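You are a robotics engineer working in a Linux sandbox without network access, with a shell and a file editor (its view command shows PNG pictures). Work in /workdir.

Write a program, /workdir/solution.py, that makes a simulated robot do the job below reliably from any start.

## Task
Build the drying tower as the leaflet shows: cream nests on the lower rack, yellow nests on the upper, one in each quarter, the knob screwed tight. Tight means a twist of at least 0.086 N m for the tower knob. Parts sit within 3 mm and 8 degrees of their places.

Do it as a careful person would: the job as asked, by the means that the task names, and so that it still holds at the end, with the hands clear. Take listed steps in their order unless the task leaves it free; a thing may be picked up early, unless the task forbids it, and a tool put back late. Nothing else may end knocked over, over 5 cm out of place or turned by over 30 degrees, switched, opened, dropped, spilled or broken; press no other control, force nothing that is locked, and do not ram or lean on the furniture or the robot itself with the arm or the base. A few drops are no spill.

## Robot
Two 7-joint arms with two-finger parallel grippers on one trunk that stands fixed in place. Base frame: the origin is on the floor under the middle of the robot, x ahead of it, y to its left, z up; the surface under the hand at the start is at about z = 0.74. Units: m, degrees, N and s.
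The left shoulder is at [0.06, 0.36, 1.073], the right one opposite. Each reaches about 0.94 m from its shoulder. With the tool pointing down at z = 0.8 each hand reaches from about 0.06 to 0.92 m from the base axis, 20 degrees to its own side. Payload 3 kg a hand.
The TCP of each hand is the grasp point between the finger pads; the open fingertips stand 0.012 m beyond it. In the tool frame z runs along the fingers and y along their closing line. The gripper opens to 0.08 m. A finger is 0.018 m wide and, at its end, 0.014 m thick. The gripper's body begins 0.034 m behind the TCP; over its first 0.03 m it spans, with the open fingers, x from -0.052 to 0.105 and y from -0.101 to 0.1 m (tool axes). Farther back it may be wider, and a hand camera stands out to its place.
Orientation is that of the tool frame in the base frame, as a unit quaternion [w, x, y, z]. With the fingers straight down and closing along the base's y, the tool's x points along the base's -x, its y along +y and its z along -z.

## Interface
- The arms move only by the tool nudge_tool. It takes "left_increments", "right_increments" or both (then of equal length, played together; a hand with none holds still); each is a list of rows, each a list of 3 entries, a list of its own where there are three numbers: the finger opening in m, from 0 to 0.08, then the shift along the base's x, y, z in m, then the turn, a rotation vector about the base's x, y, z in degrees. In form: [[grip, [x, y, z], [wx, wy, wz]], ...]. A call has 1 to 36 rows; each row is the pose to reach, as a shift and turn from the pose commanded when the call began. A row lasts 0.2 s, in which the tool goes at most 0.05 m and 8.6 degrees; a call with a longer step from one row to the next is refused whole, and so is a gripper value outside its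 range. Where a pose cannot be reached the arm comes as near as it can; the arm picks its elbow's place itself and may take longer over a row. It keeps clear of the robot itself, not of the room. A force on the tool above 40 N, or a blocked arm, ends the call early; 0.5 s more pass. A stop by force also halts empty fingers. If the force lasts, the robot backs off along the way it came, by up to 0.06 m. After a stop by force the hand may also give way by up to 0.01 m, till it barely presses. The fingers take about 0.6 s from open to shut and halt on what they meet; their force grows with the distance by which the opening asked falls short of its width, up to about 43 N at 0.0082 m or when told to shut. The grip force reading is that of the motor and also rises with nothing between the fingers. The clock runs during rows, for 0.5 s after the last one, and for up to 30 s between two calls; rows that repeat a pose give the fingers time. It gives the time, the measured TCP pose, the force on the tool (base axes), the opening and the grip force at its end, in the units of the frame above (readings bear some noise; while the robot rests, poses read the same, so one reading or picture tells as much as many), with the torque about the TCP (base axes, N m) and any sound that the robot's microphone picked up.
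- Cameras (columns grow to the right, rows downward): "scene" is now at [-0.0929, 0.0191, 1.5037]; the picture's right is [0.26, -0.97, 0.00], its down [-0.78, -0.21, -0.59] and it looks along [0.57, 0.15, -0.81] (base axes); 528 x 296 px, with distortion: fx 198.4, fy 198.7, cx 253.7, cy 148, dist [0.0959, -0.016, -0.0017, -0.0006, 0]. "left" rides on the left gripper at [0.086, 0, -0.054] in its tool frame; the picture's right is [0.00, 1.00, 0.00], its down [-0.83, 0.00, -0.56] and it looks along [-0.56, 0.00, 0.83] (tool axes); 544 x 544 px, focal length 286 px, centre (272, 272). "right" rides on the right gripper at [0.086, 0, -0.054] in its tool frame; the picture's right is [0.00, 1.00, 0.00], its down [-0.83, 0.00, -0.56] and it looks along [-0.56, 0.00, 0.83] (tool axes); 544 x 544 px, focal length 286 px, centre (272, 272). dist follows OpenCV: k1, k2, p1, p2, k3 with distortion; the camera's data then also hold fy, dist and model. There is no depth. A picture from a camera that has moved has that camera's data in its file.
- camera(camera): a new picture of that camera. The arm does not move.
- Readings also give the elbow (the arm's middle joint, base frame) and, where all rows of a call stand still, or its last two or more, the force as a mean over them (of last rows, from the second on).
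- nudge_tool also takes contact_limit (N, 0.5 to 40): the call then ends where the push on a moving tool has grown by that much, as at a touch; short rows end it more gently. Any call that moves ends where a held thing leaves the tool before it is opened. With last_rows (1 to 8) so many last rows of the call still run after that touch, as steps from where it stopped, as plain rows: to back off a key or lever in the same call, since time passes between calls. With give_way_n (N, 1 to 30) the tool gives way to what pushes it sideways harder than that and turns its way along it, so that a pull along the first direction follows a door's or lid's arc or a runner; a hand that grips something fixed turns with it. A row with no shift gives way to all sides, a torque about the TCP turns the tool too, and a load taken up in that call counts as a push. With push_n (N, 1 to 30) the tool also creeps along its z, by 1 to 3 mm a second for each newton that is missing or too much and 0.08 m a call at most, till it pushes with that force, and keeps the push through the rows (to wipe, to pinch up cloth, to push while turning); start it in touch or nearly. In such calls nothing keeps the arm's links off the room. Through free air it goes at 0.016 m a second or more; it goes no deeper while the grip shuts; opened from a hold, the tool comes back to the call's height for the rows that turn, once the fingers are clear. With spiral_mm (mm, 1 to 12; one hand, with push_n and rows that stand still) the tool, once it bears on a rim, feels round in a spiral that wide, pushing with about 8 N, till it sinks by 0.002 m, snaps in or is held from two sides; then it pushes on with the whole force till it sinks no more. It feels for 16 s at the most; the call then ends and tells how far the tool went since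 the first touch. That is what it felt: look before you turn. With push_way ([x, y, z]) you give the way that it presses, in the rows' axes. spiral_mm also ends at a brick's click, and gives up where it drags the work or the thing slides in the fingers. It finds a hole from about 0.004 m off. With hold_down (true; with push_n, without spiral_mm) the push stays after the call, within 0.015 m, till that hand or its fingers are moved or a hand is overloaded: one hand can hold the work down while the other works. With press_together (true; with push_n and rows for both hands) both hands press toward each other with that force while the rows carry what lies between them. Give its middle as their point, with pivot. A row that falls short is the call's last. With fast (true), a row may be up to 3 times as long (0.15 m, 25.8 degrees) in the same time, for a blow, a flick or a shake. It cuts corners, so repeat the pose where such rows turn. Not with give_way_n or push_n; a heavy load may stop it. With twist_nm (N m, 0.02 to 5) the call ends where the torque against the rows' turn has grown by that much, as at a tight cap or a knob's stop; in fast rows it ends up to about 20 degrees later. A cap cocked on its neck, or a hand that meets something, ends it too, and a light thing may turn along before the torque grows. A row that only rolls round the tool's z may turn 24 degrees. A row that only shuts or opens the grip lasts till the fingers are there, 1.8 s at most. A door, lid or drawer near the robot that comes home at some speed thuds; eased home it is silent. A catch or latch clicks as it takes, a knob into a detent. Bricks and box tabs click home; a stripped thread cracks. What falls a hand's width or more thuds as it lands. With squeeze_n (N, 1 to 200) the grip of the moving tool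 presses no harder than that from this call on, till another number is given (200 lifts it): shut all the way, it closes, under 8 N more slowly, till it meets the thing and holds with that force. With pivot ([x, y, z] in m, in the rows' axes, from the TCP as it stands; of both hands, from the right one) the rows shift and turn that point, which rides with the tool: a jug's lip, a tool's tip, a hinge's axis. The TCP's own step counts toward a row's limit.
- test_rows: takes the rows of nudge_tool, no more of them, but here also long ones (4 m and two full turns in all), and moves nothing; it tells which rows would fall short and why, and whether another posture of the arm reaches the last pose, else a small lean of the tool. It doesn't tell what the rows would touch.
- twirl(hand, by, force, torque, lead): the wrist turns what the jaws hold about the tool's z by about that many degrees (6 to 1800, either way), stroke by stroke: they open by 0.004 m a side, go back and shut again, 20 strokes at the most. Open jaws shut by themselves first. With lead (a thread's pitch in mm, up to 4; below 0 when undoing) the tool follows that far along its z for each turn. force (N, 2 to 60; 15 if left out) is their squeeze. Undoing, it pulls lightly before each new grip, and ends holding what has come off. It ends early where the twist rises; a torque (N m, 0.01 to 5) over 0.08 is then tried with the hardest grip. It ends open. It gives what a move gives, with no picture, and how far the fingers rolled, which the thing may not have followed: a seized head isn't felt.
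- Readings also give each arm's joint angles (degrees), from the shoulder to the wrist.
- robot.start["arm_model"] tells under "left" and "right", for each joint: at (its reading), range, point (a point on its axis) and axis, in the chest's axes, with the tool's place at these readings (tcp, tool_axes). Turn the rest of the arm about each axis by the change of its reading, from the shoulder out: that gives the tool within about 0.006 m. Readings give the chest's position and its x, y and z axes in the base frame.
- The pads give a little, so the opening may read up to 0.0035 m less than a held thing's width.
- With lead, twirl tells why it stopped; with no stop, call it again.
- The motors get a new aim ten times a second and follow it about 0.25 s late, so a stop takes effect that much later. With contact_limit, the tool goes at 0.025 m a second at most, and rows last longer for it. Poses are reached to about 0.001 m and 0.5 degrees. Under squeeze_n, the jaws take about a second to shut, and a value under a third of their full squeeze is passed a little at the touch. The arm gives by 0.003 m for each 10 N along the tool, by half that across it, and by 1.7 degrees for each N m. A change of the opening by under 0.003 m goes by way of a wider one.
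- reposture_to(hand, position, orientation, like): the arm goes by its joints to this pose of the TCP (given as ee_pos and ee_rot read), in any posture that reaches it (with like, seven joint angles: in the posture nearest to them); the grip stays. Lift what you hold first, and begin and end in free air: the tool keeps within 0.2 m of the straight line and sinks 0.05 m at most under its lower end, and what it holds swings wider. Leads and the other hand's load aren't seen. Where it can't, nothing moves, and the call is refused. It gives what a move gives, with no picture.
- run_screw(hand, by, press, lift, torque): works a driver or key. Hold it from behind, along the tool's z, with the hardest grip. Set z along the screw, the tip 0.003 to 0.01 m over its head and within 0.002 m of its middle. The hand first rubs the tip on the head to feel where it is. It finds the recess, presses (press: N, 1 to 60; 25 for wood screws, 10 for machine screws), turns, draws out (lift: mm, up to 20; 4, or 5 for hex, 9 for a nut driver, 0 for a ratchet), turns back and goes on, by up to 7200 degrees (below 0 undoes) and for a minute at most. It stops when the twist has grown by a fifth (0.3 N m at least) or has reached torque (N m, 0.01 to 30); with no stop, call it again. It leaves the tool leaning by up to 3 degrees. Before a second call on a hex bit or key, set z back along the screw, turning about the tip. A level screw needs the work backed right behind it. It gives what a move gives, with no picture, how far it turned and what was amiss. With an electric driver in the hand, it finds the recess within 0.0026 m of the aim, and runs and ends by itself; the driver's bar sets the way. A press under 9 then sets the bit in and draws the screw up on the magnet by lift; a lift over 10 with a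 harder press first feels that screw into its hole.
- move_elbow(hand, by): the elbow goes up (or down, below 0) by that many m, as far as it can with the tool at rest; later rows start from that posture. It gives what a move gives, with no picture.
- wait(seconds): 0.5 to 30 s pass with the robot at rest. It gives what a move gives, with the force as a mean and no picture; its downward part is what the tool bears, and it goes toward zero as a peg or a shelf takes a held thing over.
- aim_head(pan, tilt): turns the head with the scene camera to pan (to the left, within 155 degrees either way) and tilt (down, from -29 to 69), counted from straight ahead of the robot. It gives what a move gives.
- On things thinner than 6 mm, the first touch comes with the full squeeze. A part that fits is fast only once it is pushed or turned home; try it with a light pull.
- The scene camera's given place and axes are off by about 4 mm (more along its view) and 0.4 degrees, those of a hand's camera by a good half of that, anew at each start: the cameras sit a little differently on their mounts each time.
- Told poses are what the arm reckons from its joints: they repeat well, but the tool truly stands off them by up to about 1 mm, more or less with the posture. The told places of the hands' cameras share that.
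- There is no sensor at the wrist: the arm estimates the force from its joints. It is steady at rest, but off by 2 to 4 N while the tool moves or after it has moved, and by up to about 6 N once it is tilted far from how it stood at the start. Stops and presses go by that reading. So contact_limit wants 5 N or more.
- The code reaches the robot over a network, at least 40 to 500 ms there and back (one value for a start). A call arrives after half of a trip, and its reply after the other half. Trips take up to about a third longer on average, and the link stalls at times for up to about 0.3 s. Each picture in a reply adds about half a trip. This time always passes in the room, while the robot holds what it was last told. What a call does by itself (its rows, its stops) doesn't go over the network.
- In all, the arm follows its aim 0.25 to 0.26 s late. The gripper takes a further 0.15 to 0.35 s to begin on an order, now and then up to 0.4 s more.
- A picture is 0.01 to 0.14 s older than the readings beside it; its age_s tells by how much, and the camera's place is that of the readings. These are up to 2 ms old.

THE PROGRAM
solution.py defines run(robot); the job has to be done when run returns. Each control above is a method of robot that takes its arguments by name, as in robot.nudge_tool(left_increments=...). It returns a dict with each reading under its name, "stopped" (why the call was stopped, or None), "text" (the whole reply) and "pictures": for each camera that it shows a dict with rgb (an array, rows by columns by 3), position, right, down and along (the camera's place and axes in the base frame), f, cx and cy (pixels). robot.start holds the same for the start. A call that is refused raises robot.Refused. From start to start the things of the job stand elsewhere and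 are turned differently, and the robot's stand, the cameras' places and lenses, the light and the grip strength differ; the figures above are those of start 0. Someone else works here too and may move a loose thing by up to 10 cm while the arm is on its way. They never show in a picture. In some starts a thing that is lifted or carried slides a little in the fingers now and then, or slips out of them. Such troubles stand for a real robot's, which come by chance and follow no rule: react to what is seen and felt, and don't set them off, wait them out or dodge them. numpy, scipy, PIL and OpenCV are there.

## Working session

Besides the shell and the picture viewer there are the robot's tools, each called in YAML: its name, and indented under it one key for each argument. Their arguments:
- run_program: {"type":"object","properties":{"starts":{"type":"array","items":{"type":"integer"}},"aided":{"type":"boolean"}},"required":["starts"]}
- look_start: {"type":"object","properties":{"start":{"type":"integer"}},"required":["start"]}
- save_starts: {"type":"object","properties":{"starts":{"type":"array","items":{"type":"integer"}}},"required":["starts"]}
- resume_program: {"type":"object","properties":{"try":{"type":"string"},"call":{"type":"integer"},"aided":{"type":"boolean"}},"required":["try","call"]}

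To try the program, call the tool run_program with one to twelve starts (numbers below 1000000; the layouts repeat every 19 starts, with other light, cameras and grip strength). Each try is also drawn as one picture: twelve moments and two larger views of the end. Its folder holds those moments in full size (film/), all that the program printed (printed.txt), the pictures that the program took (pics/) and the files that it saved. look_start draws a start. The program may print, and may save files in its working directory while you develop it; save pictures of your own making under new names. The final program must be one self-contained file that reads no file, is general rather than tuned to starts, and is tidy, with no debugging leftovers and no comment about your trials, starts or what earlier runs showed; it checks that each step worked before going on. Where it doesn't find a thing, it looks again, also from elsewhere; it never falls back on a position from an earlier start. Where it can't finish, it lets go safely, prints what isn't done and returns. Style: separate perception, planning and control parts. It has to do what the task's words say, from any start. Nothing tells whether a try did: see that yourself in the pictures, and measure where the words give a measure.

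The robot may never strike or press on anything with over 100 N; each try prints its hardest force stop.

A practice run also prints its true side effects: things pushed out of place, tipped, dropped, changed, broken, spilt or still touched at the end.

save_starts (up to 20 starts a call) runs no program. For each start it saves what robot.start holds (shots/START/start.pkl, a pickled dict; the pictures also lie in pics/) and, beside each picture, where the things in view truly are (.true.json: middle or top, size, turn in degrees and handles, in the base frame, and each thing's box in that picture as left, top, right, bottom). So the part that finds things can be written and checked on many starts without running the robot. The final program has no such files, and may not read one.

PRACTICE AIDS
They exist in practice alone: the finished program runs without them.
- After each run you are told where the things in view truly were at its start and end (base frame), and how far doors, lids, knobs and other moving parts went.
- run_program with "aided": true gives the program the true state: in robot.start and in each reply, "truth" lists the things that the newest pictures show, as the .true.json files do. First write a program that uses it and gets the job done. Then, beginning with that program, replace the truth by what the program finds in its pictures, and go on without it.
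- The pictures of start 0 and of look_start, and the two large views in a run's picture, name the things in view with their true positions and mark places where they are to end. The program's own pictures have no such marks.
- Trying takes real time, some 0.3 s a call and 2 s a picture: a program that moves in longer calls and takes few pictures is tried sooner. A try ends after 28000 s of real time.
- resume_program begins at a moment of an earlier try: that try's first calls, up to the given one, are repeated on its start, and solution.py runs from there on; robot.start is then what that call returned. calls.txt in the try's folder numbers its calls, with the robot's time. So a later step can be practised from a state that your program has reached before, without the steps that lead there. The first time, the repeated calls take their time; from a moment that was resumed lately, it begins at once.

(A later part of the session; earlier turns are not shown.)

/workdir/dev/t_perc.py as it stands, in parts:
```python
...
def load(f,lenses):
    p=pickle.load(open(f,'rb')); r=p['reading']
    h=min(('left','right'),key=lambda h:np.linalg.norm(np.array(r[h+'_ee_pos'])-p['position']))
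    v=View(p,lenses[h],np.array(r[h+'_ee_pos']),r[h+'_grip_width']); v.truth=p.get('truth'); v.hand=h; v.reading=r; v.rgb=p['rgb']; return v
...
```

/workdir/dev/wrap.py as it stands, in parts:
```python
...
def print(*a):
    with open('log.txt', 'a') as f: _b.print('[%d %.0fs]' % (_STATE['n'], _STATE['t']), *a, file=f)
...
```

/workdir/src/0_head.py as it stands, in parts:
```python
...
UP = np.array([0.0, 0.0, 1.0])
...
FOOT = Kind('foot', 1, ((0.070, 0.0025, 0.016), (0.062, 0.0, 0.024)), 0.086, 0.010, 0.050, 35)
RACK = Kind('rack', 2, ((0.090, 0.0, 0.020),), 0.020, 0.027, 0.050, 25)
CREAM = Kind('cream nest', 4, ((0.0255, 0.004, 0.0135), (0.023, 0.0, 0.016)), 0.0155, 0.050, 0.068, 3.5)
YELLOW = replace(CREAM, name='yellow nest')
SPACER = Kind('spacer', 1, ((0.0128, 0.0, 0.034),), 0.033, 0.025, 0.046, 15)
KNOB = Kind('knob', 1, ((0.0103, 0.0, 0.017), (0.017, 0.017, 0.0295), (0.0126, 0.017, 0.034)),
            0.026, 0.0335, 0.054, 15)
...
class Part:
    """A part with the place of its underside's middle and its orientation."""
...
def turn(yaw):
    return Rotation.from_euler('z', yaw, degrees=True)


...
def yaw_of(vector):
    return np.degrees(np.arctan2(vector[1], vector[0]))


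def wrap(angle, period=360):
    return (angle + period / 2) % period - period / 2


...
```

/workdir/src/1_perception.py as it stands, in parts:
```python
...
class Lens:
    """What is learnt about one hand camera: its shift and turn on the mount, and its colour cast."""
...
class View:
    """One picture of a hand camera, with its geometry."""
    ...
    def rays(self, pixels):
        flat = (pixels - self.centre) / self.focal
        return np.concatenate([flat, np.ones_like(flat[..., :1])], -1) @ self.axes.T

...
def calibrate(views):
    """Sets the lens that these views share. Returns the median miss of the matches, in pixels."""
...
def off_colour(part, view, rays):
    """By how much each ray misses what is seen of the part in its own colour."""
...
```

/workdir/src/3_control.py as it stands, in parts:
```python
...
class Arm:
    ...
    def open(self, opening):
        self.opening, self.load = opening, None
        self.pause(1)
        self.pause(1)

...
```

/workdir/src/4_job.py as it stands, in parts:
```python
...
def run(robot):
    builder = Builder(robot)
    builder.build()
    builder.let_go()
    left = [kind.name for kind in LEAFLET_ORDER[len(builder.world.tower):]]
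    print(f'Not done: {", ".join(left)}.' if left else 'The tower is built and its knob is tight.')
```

View /workdir/runs/009_start0/film.png

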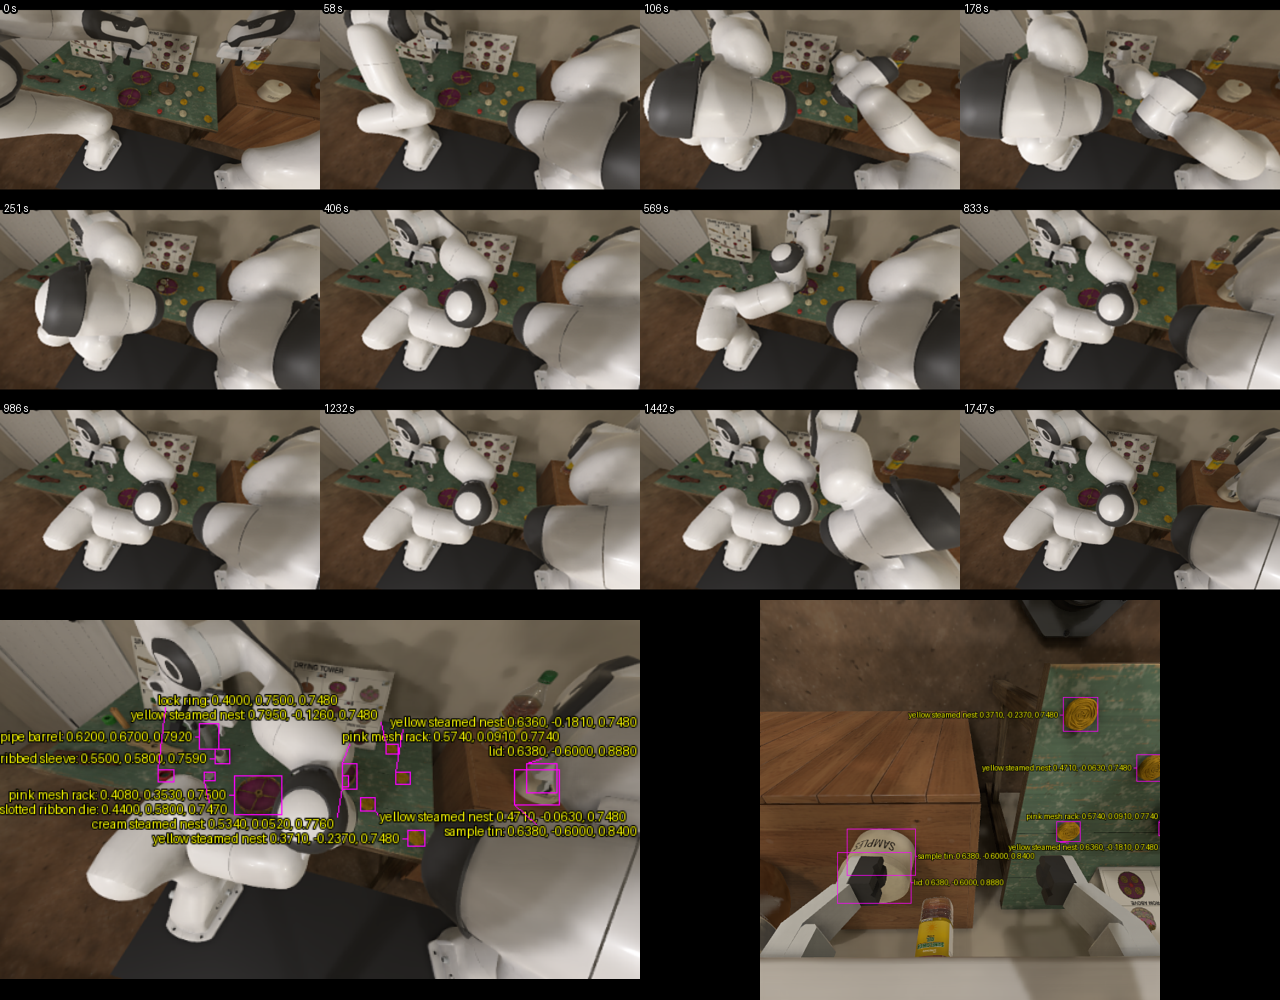

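```bash
cd /workdir && ls runs/009_start0/pics | head -60 | tr '\n' ' '; cat dev/mont.py; cat dev/t_perc.py; sed -n 76,100p runs/009_start0/calls.txt | cut -c1-220
```

```text
000_left.json 000_left.png 000_right.json 000_right.png 000_scene.json 000_scene.png 007_left.json 007_left.png 010_left.json 010_left.png 016_right.json 016_right.png 018_right.json 018_right.png 021_right.json 021_right.png 023_right.json 023_right.png 026_right.json 026_right.png 028_right.json 028_right.png 035_left.json 035_left.png 038_left.json 038_left.png 040_left.json 040_left.png 043_left.json 043_left.png 050_right.json 050_right.png 054_right.json 054_right.png 057_right.json 057_right.png 061_right.json 061_right.png 067_right.json 067_right.png 072_left.json 072_left.png 075_left.json 075_left.png 078_left.json 078_left.png 082_left.json 082_left.png 085_left.json 085_left.png 090_left.json 090_left.png 094_left.json 094_left.png 099_right.json 099_right.png 103_right.json 103_right.png 106_right.json 106_right.png import sys,cv2,numpy as np,pickle
out,cols,scale=sys.argv[1],int(sys.argv[2]),float(sys.argv[3])
ims=[]
for f in sys.argv[4:]:
    rot=f.endswith(':r'); f=f[:-2] if rot else f
    im=np.ascontiguousarray(pickle.load(open(f,'rb'))['rgb'][...,::-1]) if f.endswith('.pkl') else cv2.imread(f)
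    if rot: im=im[::-1,::-1].copy()
    im=cv2.resize(im,None,fx=scale,fy=scale,interpolation=cv2.INTER_CUBIC if scale>1 else cv2.INTER_AREA)
    cv2.putText(im,'/'.join(f.split('/')[-3:]).replace('pics/','').replace('runs/',''),(3,14),0,.45,(0,255,255),1)
    ims.append(im)
H=max(i.shape[0] for i in ims);W=max(i.shape[1] for i in ims)
ims=[np.pad(i,((0,H-i.shape[0]),(0,W-i.shape[1]),(0,0))) for i in ims]
while len(ims)%cols: ims.append(ims[0]*0)
cv2.imwrite(out,np.vstack([np.hstack(ims[i:i+cols]) for i in range(0,len(ims),cols)]))
import sys,pickle,time,numpy as np
exec(open('src/0_head.py').read()+open('src/1_perception.py').read())
KN={'foot':FOOT,'rack':RACK,'cream':CREAM,'yellow':YELLOW,'spacer':SPACER,'knob':KNOB}
def load(f,lenses):
    p=pickle.load(open(f,'rb')); r=p['reading']
    h=min(('left','right'),key=lambda h:np.linalg.norm(np.array(r[h+'_ee_pos'])-p['position']))
    v=View(p,lenses[h],np.array(r[h+'_ee_pos']),r[h+'_grip_width']); v.truth=p.get('truth'); v.hand=h; v.reading=r; v.rgb=p['rgb']; return v
def kind_of(n):
    for k,w in((CREAM,'cream st'),(YELLOW,'yellow st'),(SPACER,'bamboo spacer'),(KNOB,'tower knob'),(FOOT,'tower foot'),(RACK,'pink mesh')):
        if w in n: return k
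if __name__=='__main__':
    cal={}
    for s in (5,10,15,23,27,33):
        L={'left':Lens(),'right':Lens()}
        for h in 'LR':
            V=[load(f'runs/007_start{s}/s{h}{k}.pkl',L) for k in (2,3,4,5,0,1)]
            t=time.time(); m=calibrate(V); print(s,h,'miss %.2f'%m,(V[0].lens.mount*1000).round(1),V[0].lens.paint.round(2),'%.1fs'%(time.time()-t))
        cal[s]={h:(l.mount,l.paint) for h,l in L.items()}
        for n,k in KN.items():
            out=[]
            for w in('hover','down','after'):
                try: v=load(f'runs/007_start{s}/{n}_{w}.pkl',L)
                except FileNotFoundError: continue
                T=[t for t in v.truth if kind_of(t['name']) is k]
                if not T: continue
                T=min(T,key=lambda t:apart(t['centre'],v.tcp)); t=time.time()
                S=detect(k,v,v.tcp[:2]-.15,(.3,.3))
                if not S: out.append(w+' NONE'); continue
                b=min(S,key=lambda x:apart(x.part.pos,T['centre']))
                Rz=turn(yaw_of(v.origin-v.tcp)).inv()
                out.append(f"{w} {(Rz.apply(at_height(b.part.xy-T['centre'][:2],0))[:2]*1000).round(1)} m{b.match:.2f} s{b.seen:.2f}"+(f" y{wrap(b.part.yaw-T['yaw'],90):.1f}" if k is RACK else ''))
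            print('   ',n,v.hand[0],' | '.join(out))
    pickle.dump(cal,open('dev/cal007.pkl','wb'))
76 145.2 s camera
77 150.0 s nudge_tool
78 154.7 s nudge_tool
79 156.7 s nudge_tool
80 156.7 s camera
81 158.2 s nudge_tool
82 160.4 s nudge_tool
83 160.4 s camera
84 164.3 s nudge_tool
85 165.2 s nudge_tool
86 165.3 s camera
87 167.2 s nudge_tool
88 171.0 s nudge_tool
89 171.0 s camera
90 172.6 s nudge_tool
91 174.0 s nudge_tool
92 175.2 s nudge_tool
93 175.9 s nudge_tool
94 177.7 s nudge_tool
95 177.8 s camera
96 179.8 s nudge_tool
97 184.5 s nudge_tool
98 186.7 s nudge_tool
99 187.8 s nudge_tool
100 188.6 s nudge_tool
```

```bash
cd /workdir && ls runs/009_start0/pics/*.png | wc -l; grep -c camera runs/009_start0/calls.txt; head -20 runs/009_start0/calls.txt; cat runs/009_start0/pics/007_left.json; python3 -c "
import pickle
L=pickle.load(open('runs/009_start0/calls.pkl','rb'))
for i in range(10): print(i,L[i][0],list(L[i][2]['pictures']),len(L[i][1].get('left_increments',L[i][1].get('right_increments',[]))), L[i][2]['time_s'])
print(L[5][2].keys()); print(L[5][2]['text']); print(L[5][2].get('truth'))
"; ls runs/009_start0; du -sh runs/009_start0; df -h /workdir
```

```text
266
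263
1 3.4 s nudge_tool
2 5.9 s nudge_tool
3 6.7 s nudge_tool
4 7.5 s nudge_tool
5 9.2 s nudge_tool
6 9.3 s camera
7 11.9 s nudge_tool
8 11.9 s camera
9 15.3 s nudge_tool
10 16.1 s nudge_tool
11 16.8 s nudge_tool
12 19.4 s nudge_tool
13 19.5 s camera
14 22.1 s nudge_tool
15 22.1 s camera
16 26.5 s nudge_tool
17 26.6 s camera
18 30.6 s nudge_tool
19 30.6 s camera
20 34.9 s nudge_tool
{"position": [0.2948, 0.3003, 1.1354], "right": [0.0061, 1.0, -0.0036], "down": [0.8283, -0.003, 0.5603], "along": [0.5603, -0.0064, -0.8283], "f": 286.5, "cx": 272.0, "cy": 272.0, "age_s": 0.04}0 start ['scene', 'right', 'left'] 0 0.0
1 nudge_tool [] 14 3.4
2 nudge_tool [] 10 5.9
3 nudge_tool [] 1 6.7
4 nudge_tool [] 1 7.5
5 nudge_tool [] 6 9.2
calls.pkl
calls.txt
film
film.png
log.txt
pics
printed.txt
solution.py
127M	runs/009_start0
Filesystem      Size  Used Avail Use% Mounted on
/dev/vda        252G  2.3G   79G   3% /Traceback (most recent call last):
  File "<string>", line 4, in <module>
    for i in range(10): print(i,L[i][0],list(L[i][2]['pictures']),len(L[i][1].get('left_increments',L[i][1].get('right_increments',[]))), L[i][2]['time_s'])
                                                                                                                                          ~~~~~~~^^^^^^^^^^
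KeyError: 'time_s'
```

```bash
cd /workdir && cat > dev/replay.py <<'EOF'
"""Offline replay: R = Replay(folder); feeds recorded replies to the current source."""
import pickle,glob,json,cv2,numpy as np,sys,builtins
SRC=''.join(open(f).read() for f in sorted(glob.glob('/workdir/src/[0-4]_*.py')))
exec(compile(SRC,'solution_src','exec'))
class End(BaseException): pass
class Replay:
    class Refused(Exception): pass
    def __init__(s,folder,upto=10**9):
        s.folder=folder; s.L=pickle.load(open(folder+'/calls.pkl','rb')); s.i=0; s.upto=upto
        files=[f for f in sorted(glob.glob(folder+'/pics/*.png'),key=lambda f:int(f.split('/')[-1].split('_')[0])) if not f.split('/')[-1].startswith('000_')]
        cams=[i for i,c in enumerate(s.L) if c[0]=='camera']
        s.pic=dict(zip(cams,files)); s.start=s.L[0][2]
    def reply(s,i):
        r=dict(s.L[i][2])
        if i in s.pic:
            (c,p),=r['pictures'].items(); r['pictures']={c:dict(p,rgb=cv2.imread(s.pic[i])[...,::-1].copy())}
        return r
    def last_move(s,i):
        while 'time_s' not in s.L[i][2] or 'left_ee_pos' not in s.L[i][2]: i-=1
        return s.L[i][2]
    def view(s,i,lenses):
        r=s.reply(i); (c,p),=r['pictures'].items(); m=s.last_move(i)
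        v=View(p,lenses[c],np.array(m[c+'_ee_pos']),m[c+'_grip_width']); v.truth=r.get('truth'); v.rgb=p['rgb']; v.hand=c; v.call=i; v.reading=m; return v
    def lenses(s):
        try: return {h:Lens(*x) for h,x in pickle.load(open(s.folder+'/lens.pkl','rb')).items()}
        except FileNotFoundError: pass
        L={'left':Lens(),'right':Lens()}; V=[s.view(i,L) for i in sorted(s.pic)[:12]]
        for h in L: calibrate([v for v in V[4:]+V[:4] if v.hand==h])
        pickle.dump({h:(l.mount,l.paint) for h,l in L.items()},open(s.folder+'/lens.pkl','wb')); return L
    def __getattr__(s,name):
        def call(**kw):
            s.i+=1
            if s.i>=len(s.L) or s.i>s.upto or s.L[s.i][0]!=name: builtins.print('END at',s.i,name); raise End
            return s.reply(s.i)
        return call
def kind_of(n):
    for k,w in((CREAM,'cream st'),(YELLOW,'yellow st'),(SPACER,'bamboo spacer'),(KNOB,'tower knob'),(FOOT,'tower foot'),(RACK,'pink mesh')):
        if w in n: return k
def true_parts(truth):
    out=[]
    for t in truth or []:
        k=kind_of(t['name'])
        if k: c=np.array(t['centre']); out.append(Part(k,c-UP*(0.0555 if k is FOOT else k.height/2),turn(t['yaw'])))
    return out
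def outline(im,part,view,col,sc=1):
    px=np.indices(view.clear.shape)[::-1].reshape(2,-1).T
    m=(off_colour(part,view,view.rays(px))<0).reshape(view.clear.shape).astype(np.uint8)
    for c in cv2.findContours(m,cv2.RETR_LIST,cv2.CHAIN_APPROX_NONE)[0]: cv2.polylines(im,[(c*sc+sc//2).astype(np.int32)],True,col,1)
EOF
python3 - <<'EOF'
exec(open('dev/replay.py').read())
R=Replay('runs/009_start0'); print(R.L[6][2].keys()); print(R.L[5][2]['text']); print(R.L[6][2]['truth'][0])
print([ (i,R.pic[i].split('/')[-1]) for i in (80,83,86,89,95)])
R5=Replay('runs/009_start5'); R10=Replay('runs/009_start10')
import subprocess
fs=[R.pic[i] for i in (86,89,95)]+[R5.pic[i] for i in (121,127,144)]
subprocess.run(['python3','dev/mont.py','/tmp/m.png','3','1']+[f+':r' for f in fs])
EOF
```

```text
dict_keys(['stopped', 'text', 'taken', 'truth', 'pictures'])
time_s: 9.2
left_ee_pos: [0.3803, 0.2996, 1.0808]
left_ee_rot: [-0.001, 0.003, 1.0, -0.002]
left_force: [1.2, 0.6, -2.0]
left_mean force: [0.57, 0.18, -1.99]
left_moment: [-0.25, 0.12, 0.01]
left_grip_width: 0.0801
left_finger_force: 0.0
left_joint angles: [4.7, -41.6, 5.3, 154.8, 4.0, 66.8, 6.8]
left_elbow: [-0.088, 0.3649, 1.3637]
right_ee_pos: [0.3801, -0.4399, 1.0598]
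right_ee_rot: [0.0, 0.0, 1.0, 0.0]
right_force: [-1.3, 1.2, 0.8]
right_mean force: [-0.91, 1.04, 0.67]
right_moment: [-0.05, -0.18, -0.02]
right_grip_width: 0.0801
right_finger_force: 0.0
right_joint angles: [-5.6, -39.9, -8.0, 156.7, -5.7, 63.0, -9.1]
right_elbow: [-0.0799, -0.3579, 1.3681]
left joints allow a turn about the tool's z of: [280.0, -160.0]
chest position: [0.0002, 0.0002, 1.0728]
chest axes: [[1.0, 0.0, 0.0], [0.0, 1.0, 0.0], [0.0, 0.0, 1.0]]
head pan, tilt: [15.0, 54.2]
{'name': 'tower foot', 'centre': [0.574, 0.09, 0.796], 'size': [0.14, 0.14, 0.111], 'yaw': -101.0, 'tilt': 0, 'foot_top_z': [0.74, 0.851]}
[(80, '099_right.png'), (83, '103_right.png'), (86, '106_right.png'), (89, '110_right.png'), (95, '117_right.png')]
```

View /tmp/m.png

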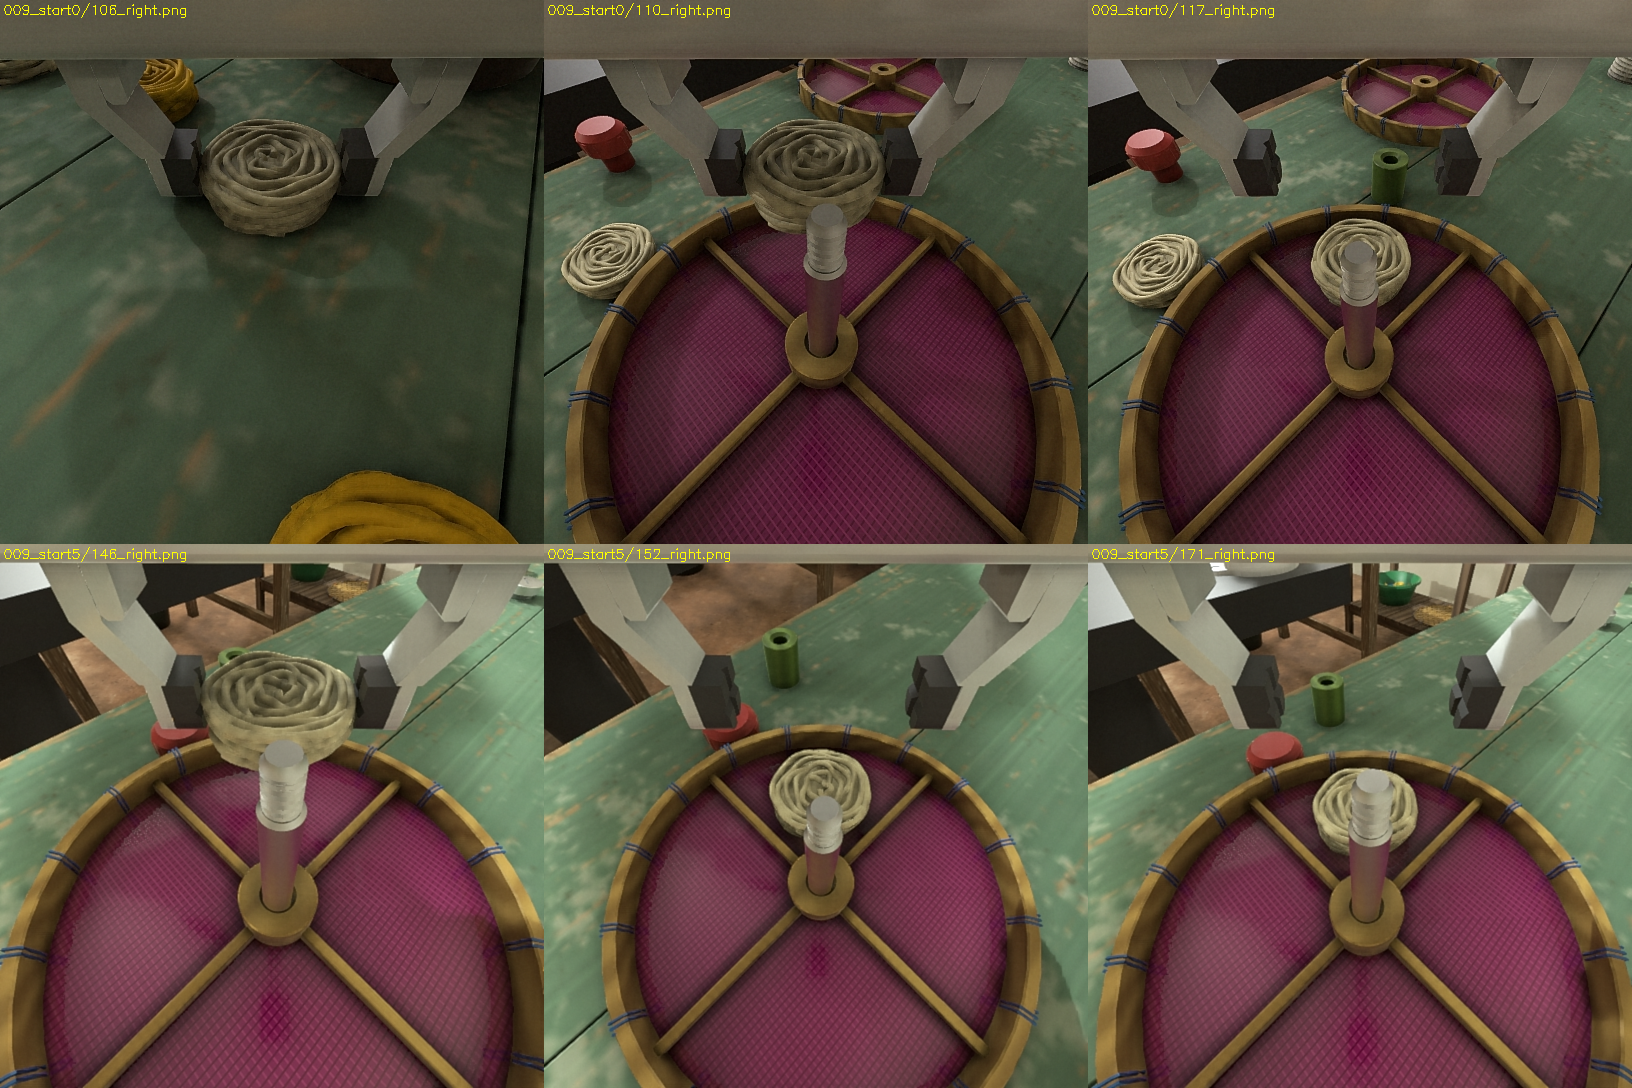

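```bash
cd /workdir && cat > dev/trace.py <<'EOF'
import sys
exec(open('/workdir/dev/replay.py').read())
R=Replay('runs/'+sys.argv[1]); a,b=int(sys.argv[2]),int(sys.argv[3]); word=sys.argv[4] if len(sys.argv)>4 else None
for i in range(a,min(b+1,len(R.L))):
    n,kw,r=R.L[i]
    h=kw.get('camera') or kw.get('hand') or ('left' if 'left_increments' in kw else 'right')
    m=R.last_move(i); tcp=np.array(m[h+'_ee_pos']); rot=Rotation.from_quat(np.roll(m[h+'_ee_rot'],-1))
    s=f"{i} {n[:5]} {h[0]} "
    if n!='camera': s+=f"{tcp} yaw {yaw_of(rot.as_matrix()[:,1])-90:.1f} w {m[h+'_grip_width']:.4f} ff {m[h+'_finger_force']} F {m[h+'_force']} rows {len(kw.get(h+'_increments',[]))} {[(k,v) for k,v in kw.items() if 'incr' not in k]} {(r['stopped'] or '')[:60]}"
    elif word:
        T=[t for t in r.get('truth',[]) if word in t['name']]
        if T:
            t=min(T,key=lambda t:np.linalg.norm(t['centre']-tcp)); s+=f"    truth {t['centre']} yaw {t['yaw']} tilt {t['tilt']} size {t['size']} in tool {(rot.inv().apply(t['centre']-tcp)*1000).round(1)}"
    print(s)
EOF
python3 dev/trace.py 009_start0 77 96 cream; python3 dev/trace.py 009_start5 108 146 cream;  python3 dev/trace.py 009_start10 91 110 cream
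```

```text
77 nudge l [0.38   0.4403 1.0601] yaw -0.5 w 0.0498 ff 0.1 F [0.3, 0.9, -0.7] rows 20 [] 
78 nudge r [ 0.5596 -0.0909  0.9875] yaw -240.1 w 0.0675 ff 0.1 F [-0.9, 0.4, 0.2] rows 20 [] 
79 nudge r [ 0.5592 -0.0913  0.805 ] yaw -240.1 w 0.0675 ff 0.0 F [-1.2, 1.9, 0.2] rows 7 [] 
80 camer r     truth [0.559, -0.09, 0.748] yaw 50.0 tilt 0 size [0.051, 0.051, 0.016] in tool [-0.8 -0.7 57. ]
81 nudge r [ 0.5596 -0.09    0.7911] yaw -240.1 w 0.0675 ff 0.1 F [-0.7, 0.3, -0.1] rows 3 [] 
82 nudge r [ 0.5597 -0.0906  0.7554] yaw -240.1 w 0.0675 ff 0.1 F [-0.5, 1.5, 1.3] rows 8 [('contact_limit', 6)] 
83 camer r     truth [0.559, -0.09, 0.748] yaw 50.0 tilt 0 size [0.051, 0.051, 0.016] in tool [-0.9  0.3  7.4]
84 nudge r [ 0.5595 -0.0906  0.7554] yaw -240.1 w 0.0501 ff 5.6 F [-1.0, 0.7, 1.2] rows 1 [('squeeze_n', 3.5)] 
85 nudge r [ 0.5595 -0.0906  0.7554] yaw -240.1 w 0.0501 ff 6.1 F [-0.8, 0.7, 1.2] rows 2 [] 
86 camer r     truth [0.559, -0.09, 0.748] yaw 50.0 tilt 0 size [0.051, 0.051, 0.016] in tool [-0.8  0.1  7.4]
87 nudge r [ 0.5593 -0.0907  0.8057] yaw -240.1 w 0.0501 ff 5.6 F [-0.5, 1.0, -0.3] rows 6 [] 
88 nudge r [0.5359 0.1243 0.8289] yaw -224.8 w 0.0501 ff 6.0 F [-2.0, 0.6, 1.8] rows 16 [] 
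89 camer r     truth [0.535, 0.125, 0.821] yaw 65.0 tilt 0 size [0.051, 0.051, 0.016] in tool [-1.2  0.1  7.9]
90 nudge r [0.5357 0.1268 0.8083] yaw -224.4 w 0.0501 ff 5.6 F [-1.3, 0.2, 1.7] rows 4 [] 
91 nudge r [0.5361 0.1275 0.7895] yaw -224.5 w 0.0501 ff 6.2 F [-1.5, 0.9, 2.2] rows 4 [('contact_limit', 5)] 
92 nudge r [0.5361 0.1275 0.7896] yaw -224.5 w 0.0600 ff 0.1 F [-1.3, 0.6, 2.0] rows 1 [] 
93 nudge r [0.5361 0.1275 0.7895] yaw -224.5 w 0.0600 ff 0.1 F [-1.6, 0.6, 2.0] rows 1 [] 
94 nudge r [0.5361 0.1268 0.8384] yaw -224.5 w 0.0600 ff 0.0 F [-0.5, 1.3, -0.3] rows 6 [] 
95 camer r     truth [0.537, 0.128, 0.776] yaw 66.0 tilt 0 size [0.051, 0.051, 0.016] in tool [-0.2 -1.5 62.4]
96 nudge r [0.5358 0.1273 0.8914] yaw -224.5 w 0.0600 ff 0.0 F [-0.7, 1.0, 0.4] rows 6 [] 
108 nudge l [0.3789 0.4395 1.0597] yaw -0.1 w 0.0498 ff 0.1 F [0.6, -1.2, 0.1] rows 20 [] 
109 nudge l [0.3809 0.4408 1.0605] yaw 0.0 w 0.0498 ff 0.1 F [-0.2, -0.6, -0.2] rows 2 [] 
110 nudge r [ 0.5162 -0.0688  0.8061] yaw 69.8 w 0.0678 ff 0.0 F [0.2, 1.7, 1.3] rows 20 [] 
111 nudge r [ 0.5157 -0.0687  0.8051] yaw 70.3 w 0.0678 ff 0.1 F [0.1, 2.9, -0.8] rows 1 [] 
112 camer r     truth [0.516, -0.069, 0.748] yaw -159.0 tilt 0 size [0.051, 0.051, 0.016] in tool [ 0.3 -0.4 57.1]
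113 nudge r [ 0.515  -0.0696  0.791 ] yaw 69.8 w 0.0678 ff 0.0 F [1.2, 1.5, 0.1] rows 3 [] 
114 nudge r [ 0.5155 -0.0695  0.7548] yaw 69.8 w 0.0678 ff 0.0 F [0.3, 1.2, -0.9] rows 8 [('contact_limit', 6)] 
115 camer r     truth [0.516, -0.069, 0.748] yaw -159.0 tilt 0 size [0.051, 0.051, 0.016] in tool [-0.6 -0.3  6.8]
116 nudge r [ 0.5155 -0.0694  0.7549] yaw 69.8 w 0.0502 ff 5.2 F [0.9, 1.2, -0.5] rows 1 [('squeeze_n', 3.5)] 
117 nudge r [ 0.5155 -0.0694  0.7549] yaw 69.8 w 0.0502 ff 4.8 F [0.9, 1.1, -0.7] rows 2 [] 
118 camer r     truth [0.515, -0.069, 0.748] yaw -159.0 tilt 0 size [0.051, 0.051, 0.016] in tool [-0.2  0.6  6.9]
119 nudge r [ 0.5154 -0.0691  0.8051] yaw 69.8 w 0.0502 ff 4.8 F [1.0, 1.8, -1.5] rows 6 [] 
120 nudge r [0.6222 0.077  0.829 ] yaw -224.3 w 0.0502 ff 5.0 F [0.7, 0.5, -1.6] rows 14 [] 
121 camer r     truth [0.622, 0.077, 0.822] yaw -93.0 tilt 0 size [0.051, 0.051, 0.016] in tool [-0.2  0.1  7. ]
122 nudge r [0.6243 0.0745 0.8109] yaw -224.4 w 0.0502 ff 5.2 F [1.0, 0.0, -1.3] rows 4 [] 
123 nudge r [0.6247 0.0743 0.7904] yaw -224.3 w 0.0502 ff 5.4 F [1.2, 1.1, -0.7] rows 5 [('contact_limit', 5)] 
124 nudge r [0.6247 0.0742 0.7905] yaw -224.3 w 0.0602 ff 0.1 F [1.6, 0.4, -1.3] rows 1 [] 
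125 nudge r [0.6247 0.0742 0.7905] yaw -224.3 w 0.0602 ff 0.1 F [1.9, 0.9, -0.5] rows 1 [] 
126 nudge r [0.6246 0.0743 0.8406] yaw -224.3 w 0.0602 ff 0.1 F [2.7, -0.5, -2.2] rows 6 [] 
127 camer r     truth [0.626, 0.074, 0.776] yaw -93.0 tilt 0 size [0.051, 0.051, 0.016] in tool [-7.9 -0.8 64.1]
128 nudge r [0.6258 0.0739 0.8391] yaw -230.2 w 0.0602 ff 0.1 F [-0.4, 1.5, -0.3] rows 7 [] 
129 camer r     truth [0.626, 0.074, 0.776] yaw -93.0 tilt 0 size [0.051, 0.051, 0.016] in tool [-0.1 -0.2 63.1]
130 nudge r [0.6255 0.074  0.8232] yaw -230.1 w 0.0602 ff 0.0 F [-0.7, 4.1, -2.4] rows 4 [] 
131 nudge r [0.625  0.0737 0.7881] yaw -230.2 w 0.0602 ff 0.1 F [-0.2, 0.9, 0.6] rows 7 [('contact_limit', 6)] 
132 camer r     truth [0.626, 0.074, 0.776] yaw -93.0 tilt 0 size [0.051, 0.051, 0.016] in tool [ 0.5 -1.  12.1]
133 nudge r [0.6249 0.0737 0.7882] yaw -229.7 w 0.0502 ff 5.1 F [0.8, 2.3, -0.2] rows 1 [('squeeze_n', 3.5)] 
134 nudge r [0.6249 0.0737 0.7882] yaw -229.7 w 0.0502 ff 4.8 F [1.2, 2.1, 0.1] rows 2 [] 
135 camer r     truth [0.625, 0.074, 0.776] yaw -93.0 tilt 0 size [0.051, 0.051, 0.016] in tool [-0.1 -0.3 12.2]
136 nudge r [0.6253 0.0731 0.8383] yaw -229.7 w 0.0502 ff 5.0 F [-0.2, 1.3, -2.3] rows 6 [] 
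137 nudge r [0.6213 0.0776 0.8335] yaw -225.0 w 0.0502 ff 5.9 F [0.0, 0.4, -1.3] rows 6 [] 
138 camer r     truth [0.622, 0.078, 0.821] yaw -88.0 tilt 0 size [0.051, 0.051, 0.016] in tool [ 0.2 -0.8 12.5]
139 nudge r [0.6224 0.0763 0.8108] yaw -224.2 w 0.0502 ff 5.2 F [0.1, 1.4, -0.3] rows 4 [] 
140 nudge r [0.623  0.0759 0.7905] yaw -224.2 w 0.0502 ff 4.9 F [0.4, 1.2, -0.4] rows 5 [('contact_limit', 5)] 
141 nudge r [0.6229 0.076  0.7906] yaw -224.2 w 0.0601 ff 0.1 F [1.0, 0.8, -0.5] rows 1 [] 
142 nudge r [0.6229 0.076  0.7905] yaw -224.2 w 0.0601 ff 0.1 F [1.4, 0.7, -0.9] rows 1 [] 
143 nudge r [0.6226 0.0755 0.8405] yaw -224.2 w 0.0601 ff 0.1 F [0.3, 1.9, -2.3] rows 6 [] 
144 camer r     truth [0.623, 0.077, 0.776] yaw -87.0 tilt 0 size [0.051, 0.051, 0.016] in tool [ 2.2 -1.3 64.5]
145 nudge r [0.6231 0.076  0.8905] yaw -224.2 w 0.0601 ff 0.0 F [1.2, 0.7, -0.7] rows 6 [] 
146 nudge r [ 0.456  -0.2771  1.0602] yaw 42.6 w 0.0601 ff 0.1 F [1.1, 0.7, -2.2] rows 20 [] 
91 nudge l [0.3799 0.44   1.0606] yaw -0.2 w 0.0498 ff 0.0 F [0.3, 0.0, 0.8] rows 19 [] 
92 nudge r [ 0.4882 -0.002   0.8422] yaw 80.0 w 0.0680 ff 0.1 F [1.3, 0.9, -0.5] rows 20 [] 
93 nudge r [ 0.4881 -0.0015  0.8056] yaw 79.9 w 0.0680 ff 0.0 F [0.9, 0.4, -0.1] rows 3 [] 
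94 camer r     truth [0.488, -0.002, 0.748] yaw -26.0 tilt 0 size [0.051, 0.051, 0.016] in tool [ 0.4 -0.1 57.6]
95 nudge r [ 0.4883 -0.0014  0.7911] yaw 80.4 w 0.0680 ff 0.0 F [0.5, 0.1, -0.6] rows 4 [] 
96 nudge r [ 0.4891 -0.0022  0.7554] yaw 79.9 w 0.0680 ff 0.0 F [0.0, -0.9, -0.5] rows 8 [('contact_limit', 6)] 
97 camer r     truth [0.488, -0.002, 0.748] yaw -26.0 tilt 0 size [0.051, 0.051, 0.016] in tool [-0.   1.1  7.4]
98 nudge r [ 0.4892 -0.0021  0.7551] yaw 79.9 w 0.0498 ff 6.1 F [-0.3, -1.4, -0.7] rows 1 [('squeeze_n', 3.5)] 
99 nudge r [ 0.4892 -0.0021  0.7551] yaw 79.9 w 0.0498 ff 5.7 F [-0.4, -1.3, -0.7] rows 2 [] 
100 camer r     truth [0.489, -0.002, 0.748] yaw -25.0 tilt 0 size [0.051, 0.051, 0.016] in tool [-0.1  0.2  7.1]
101 nudge r [ 0.4892 -0.0024  0.805 ] yaw 79.9 w 0.0498 ff 5.4 F [0.3, 0.0, -1.6] rows 6 [] 
102 nudge r [0.5539 0.168  0.8287] yaw -225.5 w 0.0498 ff 5.3 F [1.1, -0.4, -1.0] rows 18 [] 
103 camer r     truth [0.554, 0.168, 0.822] yaw 30.0 tilt 0 size [0.051, 0.051, 0.016] in tool [ 0.1 -0.   6.7]
104 nudge r [0.5554 0.1679 0.809 ] yaw -225.0 w 0.0498 ff 5.6 F [1.1, 0.3, 0.3] rows 4 [] 
105 nudge r [0.5561 0.169  0.788 ] yaw -225.0 w 0.0498 ff 5.6 F [0.0, 0.4, 0.0] rows 5 [('contact_limit', 5)] 
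106 nudge r [0.556  0.1691 0.788 ] yaw -225.0 w 0.0598 ff 0.0 F [-0.1, 0.7, -0.2] rows 1 [] 
107 nudge r [0.556  0.1691 0.788 ] yaw -225.0 w 0.0598 ff 0.2 F [-0.3, 0.7, -0.1] rows 1 [] 
108 nudge r [0.5555 0.1681 0.8385] yaw -225.0 w 0.0598 ff 0.1 F [1.3, -0.1, -0.9] rows 6 [] 
109 camer r     truth [0.556, 0.169, 0.776] yaw 30.0 tilt 0 size [0.051, 0.051, 0.016] in tool [-0.5 -1.3 62.5]
110 nudge r [0.5558 0.1686 0.8906] yaw -225.1 w 0.0598 ff 0.0 F [0.3, 0.4, -0.7] rows 6 [] 
```

```bash
cd /workdir && cat > dev/carry.py <<'EOF'
"""For every carry: the true place of the held thing in the tool's frame at each picture."""
import sys
exec(open('/workdir/dev/replay.py').read())
def carries(R):
    held={}; out=[]
    for i,(n,kw,r) in enumerate(R.L):
        if n=='nudge_tool':
            h='left' if 'left_increments' in kw else 'right'
            if kw[h+'_increments'][-1][0]==0:
                if h not in held: held[h]=[]; out.append((h,i,held[h]))
                if 'left the tool' in (r['stopped'] or ''): held[h].append((i,None,None))
            else: held.pop(h,None)
        elif n=='camera' and kw['camera'] in held:
            h=kw['camera']; m=R.last_move(i); tcp=np.array(m[h+'_ee_pos']); rot=Rotation.from_quat(np.roll(m[h+'_ee_rot'],-1))
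            T=[t for t in r.get('truth',[]) if kind_of(t['name'])]
            if T:
                t=min(T,key=lambda t:np.linalg.norm(t['centre']-tcp)); held[h].append((i,t,(rot.inv().apply(t['centre']-tcp)*1000).round(1),round(wrap(t['yaw']-yaw_of(rot.as_matrix()[:,1])))))
    return out
if __name__=='__main__':
  for f in sys.argv[1:]:
    R=Replay('runs/'+f); print(f)
    for h,i,c in carries(R):
        print(' ',h[0],i,kind_of(c[0][1]['name']).name if c and c[0][1] else '',' | '.join('LOST %d'%x[0] if x[1] is None else f"{x[0]} {x[2]} t{x[1]['tilt']} y{x[3]}" for x in c))
EOF
python3 dev/carry.py 009_start0 009_start5 009_start10 | cut -c1-200
```

```text
009_start0
  r 43 cream nest 45 [ 0.4 -0.6  9.1] t0 y148 | 48 [ 1.4 -0.3  8.6] t0 y148
  l 63 rack 65 [2.2 2.3 9.9] t0 y-135 | 68 [1.4 1.8 9.7] t0 y-135 | 72 [2.4 2.7 9.9] t0 y-135
  r 84 cream nest 86 [-0.8  0.1  7.4] t0 y-160 | 89 [-1.2  0.1  7.9] t0 y-160
  r 117 cream nest 119 [ 0.2 -0.8  6.8] t0 y-132 | 122 [ 0.3 -0.5  6.9] t0 y-133
  l 190 cream nest 192 [ 5.1 -0.3  7.3] t0 y62 | 195 [ 3.4 -0.9  7.9] t0 y62
009_start5
  r 43 yellow nest 45 [-0.1 -0.2  8.2] t0 y130 | 48 [-0.1  0.4  8.1] t0 y129
  r 59 spacer 61 [-0.3  1.1 17.1] t1 y15 | 64 [-0.2  0.3 16.2] t1 y15
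  l 78  
  l 95 rack 97 [ 0.2  0.3 10.6] t0 y45 | 100 [ 0.4 -0.  10.7] t0 y45 | 103 [-0.5  0.4 10.8] t0 y46
  r 116 cream nest 118 [-0.2  0.6  6.9] t0 y41 | 121 [-0.2  0.1  7. ] t0 y41
  r 133 cream nest 135 [-0.1 -0.3 12.2] t0 y47 | 138 [ 0.2 -0.8 12.5] t0 y47
  r 204 cream nest 206 [0.3 0.3 7.2] t0 y-159 | 210 [ 0.  -0.8  7. ] t0 y-158 | 218 [0.3 0.4 6.3] t0 y-159
  r 282 cream nest 284 [-0.4 -0.2  7.4] t0 y-159 | 288 [-0.5  0.5  7.1] t0 y-159 | 297 [-0.5 -0.3  6.2] t1 y-159
  r 361 cream nest 363 [-0.5  0.3  8.4] t0 y-159 | 367 [-0.8 -0.2  8.3] t0 y-159 | 376 [-0.5 -0.2  8.4] t0 y-159
  r 440 cream nest 442 [-0.4 -0.1  7. ] t0 y-159 | 446 [ 0.3 -0.1  7. ] t0 y-158 | 453 [-0.   0.2  5.9] t0 y-159
  r 517 cream nest 519 [0.3 0.3 7.2] t0 y-159 | 523 [ 0.4 -0.5  6.8] t0 y-159 | 530 [0.7 0.1 5. ] t0 y-160
  r 594 cream nest 596 [-0.1  0.2  7. ] t0 y-160 | 600 [-0.1 -0.1  7.7] t0 y-160 | 608 [-0.4  0.3  6.5] t0 y-160
  r 672 cream nest 674 [0.2 0.5 7. ] t0 y-160 | 678 [-0.2 -0.   7.2] t0 y-160 | 686 [0.6 0.3 6.6] t1 y-160
  r 750 cream nest 752 [-0.5  0.4  7.7] t0 y-160 | 756 [ 0.2 -0.3  7.6] t0 y-161 | 764 [0.  0.8 7.4] t0 y-161
  r 828 cream nest 830 [-0.3  0.3  7. ] t0 y-161 | 834 [ 0.3 -0.5  6.8] t0 y-161 | 841 [0.  0.1 4.5] t0 y-161
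  r 905 cream nest 907 [-0.2  0.3  7.2] t0 y-161 | 911 [-0.2 -0.5  7.4] t0 y-162 | 918 [0.1 0.2 6.7] t0 y-161
  r 982 cream nest 984 [0.3 0.  7.5] t0 y-161 | 988 [-0.3  0.3  7.5] t0 y-162 | 997 [-0.4 -0.1  3.8] t1 y-162
  r 1061 cream nest 1063 [0.3 0.4 7.5] t0 y-162 | 1067 [-0.2 -0.5  7. ] t0 y-163 | 1075 [0.5 0.7 6.5] t1 y-162
  r 1139 cream nest 1141 [-0.9  0.6  7.2] t0 y-163 | 1145 [-0.4 -0.2  7.1] t0 y-163 | 1153 [-1.3  0.2  7.3] t0 y-163
  r 1217 cream nest 1219 [-0.5  0.5  7.7] t0 y-163 | 1223 [-0.1  0.1  7.8] t0 y-164 | 1232 [-0.5  0.5  8.3] t0 y-164
009_start10
  r 43 yellow nest 45 [-0.  -0.1  7.6] t0 y28 | 48 [-0.1 -0.3  7.9] t0 y28
  l 62  
  l 78 rack 80 [ 0.7  0.3 10.5] t0 y-135 | 83 [ 0.6  0.9 14.5] t0 y-135 | 86 [ 0.2  0.2 14.2] t0 y-135
  r 98 cream nest 100 [-0.1  0.2  7.1] t0 y165 | 103 [ 0.1 -0.   6.7] t0 y166
  r 170 cream nest 172 [-1.3 -0.3  7.9] t0 y62 | 175 [-1.6  0.   7.6] t0 y63 | 182 [-1.1  0.6  6.3] t0 y62
  r 248 cream nest 250 [-1.6 -0.1  7.4] t0 y52 | 253 [-1.7 -0.3 10.4] t0 y53 | 259 [-1.7 -0.6  8.9] t0 y57
  r 325 cream nest 327 [-0.1 -0.2  7.9] t0 y47 | 330 [-0.2  0.3  8.4] t1 y47 | LOST 335
  r 399 cream nest 401 [-0.2 -0.2  7.4] t0 y51 | 404 [ 0.5 -0.   7.5] t0 y51 | 412 [-0.3  0.2  3.4] t0 y52
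  r 478 cream nest 480 [0.6 0.6 6.9] t0 y52 | 483 [ 0.5 -0.1  7.4] t0 y52 | 489 [0.9 0.3 4.5] t1 y53
  r 555 cream nest 557 [-1.   0.   7.4] t0 y53 | 560 [-1.1 -0.5  7.2] t0 y53 | 567 [-0.8  0.2  8. ] t0 y56
  r 633 cream nest 635 [-0.8 -0.5  7.5] t0 y56 | 638 [-0.5  0.   7.7] t0 y57 | 646 [-0.2  0.6  3.7] t0 y56
  r 712 cream nest 714 [ 0.1 -0.1  7.7] t0 y56 | 717 [-0.3  0.5  7.6] t0 y56 | 723 [-0.3 -0.3  3.9] t0 y56
  r 789 cream nest 791 [-1.1 -0.3  7.8] t0 y56 | 794 [-0.6  0.9  7.8] t0 y56 | 802 [-1.   0.3  4.1] t0 y57
  r 868 cream nest 870 [-0.7 -0.3  7.9] t0 y56 | 873 [-0.7  0.   7.9] t0 y56 | 881 [-1.   0.2  3.8] t0 y56
  r 947 cream nest 949 [0.  0.5 7.4] t0 y56 | 952 [ 0.1 -0.2  7.3] t0 y56 | 959 [-0.2 -0.2  4.3] t0 y56
  r 1025 cream nest 1027 [-1.4 -0.4  7.5] t0 y56 | 1030 [-1.3  0.2  7.8] t1 y57 | 1038 [-1.2  0.2  3.7] t1 y56
  r 1104 cream nest 1106 [-1.   0.3  7.4] t0 y56 | 1109 [-0.9 -0.2  6.8] t0 y57 | 1115 [-1.  -0.   5.8] t0 y56
```

```bash
cd /workdir && python3 dev/trace.py 009_start0 54 77 pink;  python3 - <<'EOF'
exec(open('dev/replay.py').read())
R=Replay('runs/009_start0')
import subprocess
fs=[R.pic[i] for i in R.pic if 55<i<77]
subprocess.run(['python3','dev/mont.py','/tmp/m.png','4','0.8']+[f+':r' for f in fs])
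print(R.lenses())
EOF
```

```text
54 nudge r [ 0.4304 -0.3884  1.0599] yaw 13.9 w 0.0675 ff 0.1 F [-0.9, 1.5, 0.5] rows 20 [] 
55 nudge r [ 0.3797 -0.4398  1.0598] yaw 0.3 w 0.0675 ff 0.1 F [-0.4, 1.1, 0.8] rows 4 [] 
56 nudge l [0.5746 0.091  0.8812] yaw -44.8 w 0.0501 ff 0.1 F [0.8, 0.2, -0.1] rows 20 [] 
57 camer l     truth [0.642, 0.33, 0.75] yaw -68.0 tilt 0 size [0.18, 0.18, 0.02] in tool [120.7 217.  131.1]
58 nudge l [0.6406 0.3304 0.81  ] yaw -23.0 w 0.0501 ff 0.1 F [0.0, 0.8, -0.8] rows 13 [] 
59 camer l     truth [0.642, 0.33, 0.75] yaw -68.0 tilt 0 size [0.18, 0.18, 0.02] in tool [-1.8  0.2 60. ]
60 nudge l [0.6432 0.3272 0.7951] yaw -23.0 w 0.0501 ff 0.1 F [0.8, 0.3, 0.3] rows 4 [] 
61 nudge l [0.6429 0.3267 0.7598] yaw -22.8 w 0.0501 ff 0.1 F [0.0, -0.3, -0.9] rows 8 [('contact_limit', 6)] 
62 camer l     truth [0.642, 0.33, 0.75] yaw -68.0 tilt 0 size [0.18, 0.18, 0.02] in tool [2.2 2.7 9.8]
63 nudge l [0.6431 0.3271 0.7599] yaw -23.0 w 0.0267 ff 26.1 F [-0.8, 0.6, -0.7] rows 1 [('squeeze_n', 25)] 
64 nudge l [0.6431 0.3271 0.7599] yaw -23.0 w 0.0267 ff 25.9 F [-1.0, 0.6, -0.4] rows 2 [] 
65 camer l     truth [0.642, 0.33, 0.75] yaw -68.0 tilt 0 size [0.18, 0.18, 0.02] in tool [2.2 2.3 9.9]
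66 nudge l [0.6437 0.3274 0.8098] yaw -23.0 w 0.0267 ff 26.0 F [-0.2, 0.2, -1.2] rows 6 [] 
67 nudge l [0.5717 0.0868 0.8907] yaw -45.1 w 0.0267 ff 25.9 F [-0.8, 0.4, -0.8] rows 14 [] 
68 camer l     truth [0.572, 0.089, 0.881] yaw -90.0 tilt 0 size [0.18, 0.18, 0.02] in tool [1.4 1.8 9.7]
69 nudge l [0.5732 0.088  0.8758] yaw -45.1 w 0.0267 ff 26.3 F [-0.5, -0.2, -2.2] rows 3 [] 
70 nudge l [0.5728 0.0872 0.8762] yaw -44.8 w 0.0267 ff 26.4 F [0.4, 0.5, -1.7] rows 3 [] 
71 nudge l [0.5728 0.0874 0.8219] yaw -44.8 w 0.0267 ff 26.3 F [0.6, 0.4, -0.2] rows 11 [('contact_limit', 5)] 
72 camer l     truth [0.573, 0.091, 0.812] yaw -90.0 tilt 0 size [0.18, 0.18, 0.02] in tool [2.4 2.7 9.9]
73 nudge l [0.5727 0.0874 0.8221] yaw -44.8 w 0.0498 ff 0.1 F [0.3, 0.5, 0.3] rows 1 [] 
74 nudge l [0.5727 0.0874 0.822 ] yaw -44.8 w 0.0498 ff 0.1 F [0.3, 0.6, 0.2] rows 1 [] 
75 nudge l [0.5722 0.0879 0.8905] yaw -44.8 w 0.0498 ff 0.1 F [-0.7, 1.0, 0.3] rows 7 [] 
76 camer l     truth [0.573, 0.091, 0.774] yaw -90.0 tilt 0 size [0.18, 0.18, 0.02] in tool [  2.1   2.8 116.5]
77 nudge l [0.38   0.4403 1.0601] yaw -0.5 w 0.0498 ff 0.1 F [0.3, 0.9, -0.7] rows 20 [] 
{'left': Lens(mount=array([ 0.00272287, -0.00189934,  0.00213991, -0.00249096,  0.00205472,
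       -0.00411477]), paint=array([-0.15911531, -0.27690792], dtype=float32)), 'right': Lens(mount=array([-7.26492952e-04,  3.25583549e-05, -6.50573502e-03,  1.06080300e-03,
        1.42165138e-03,  2.81553304e-03]), paint=array([-0.16622591, -0.27323723], dtype=float32))}
```

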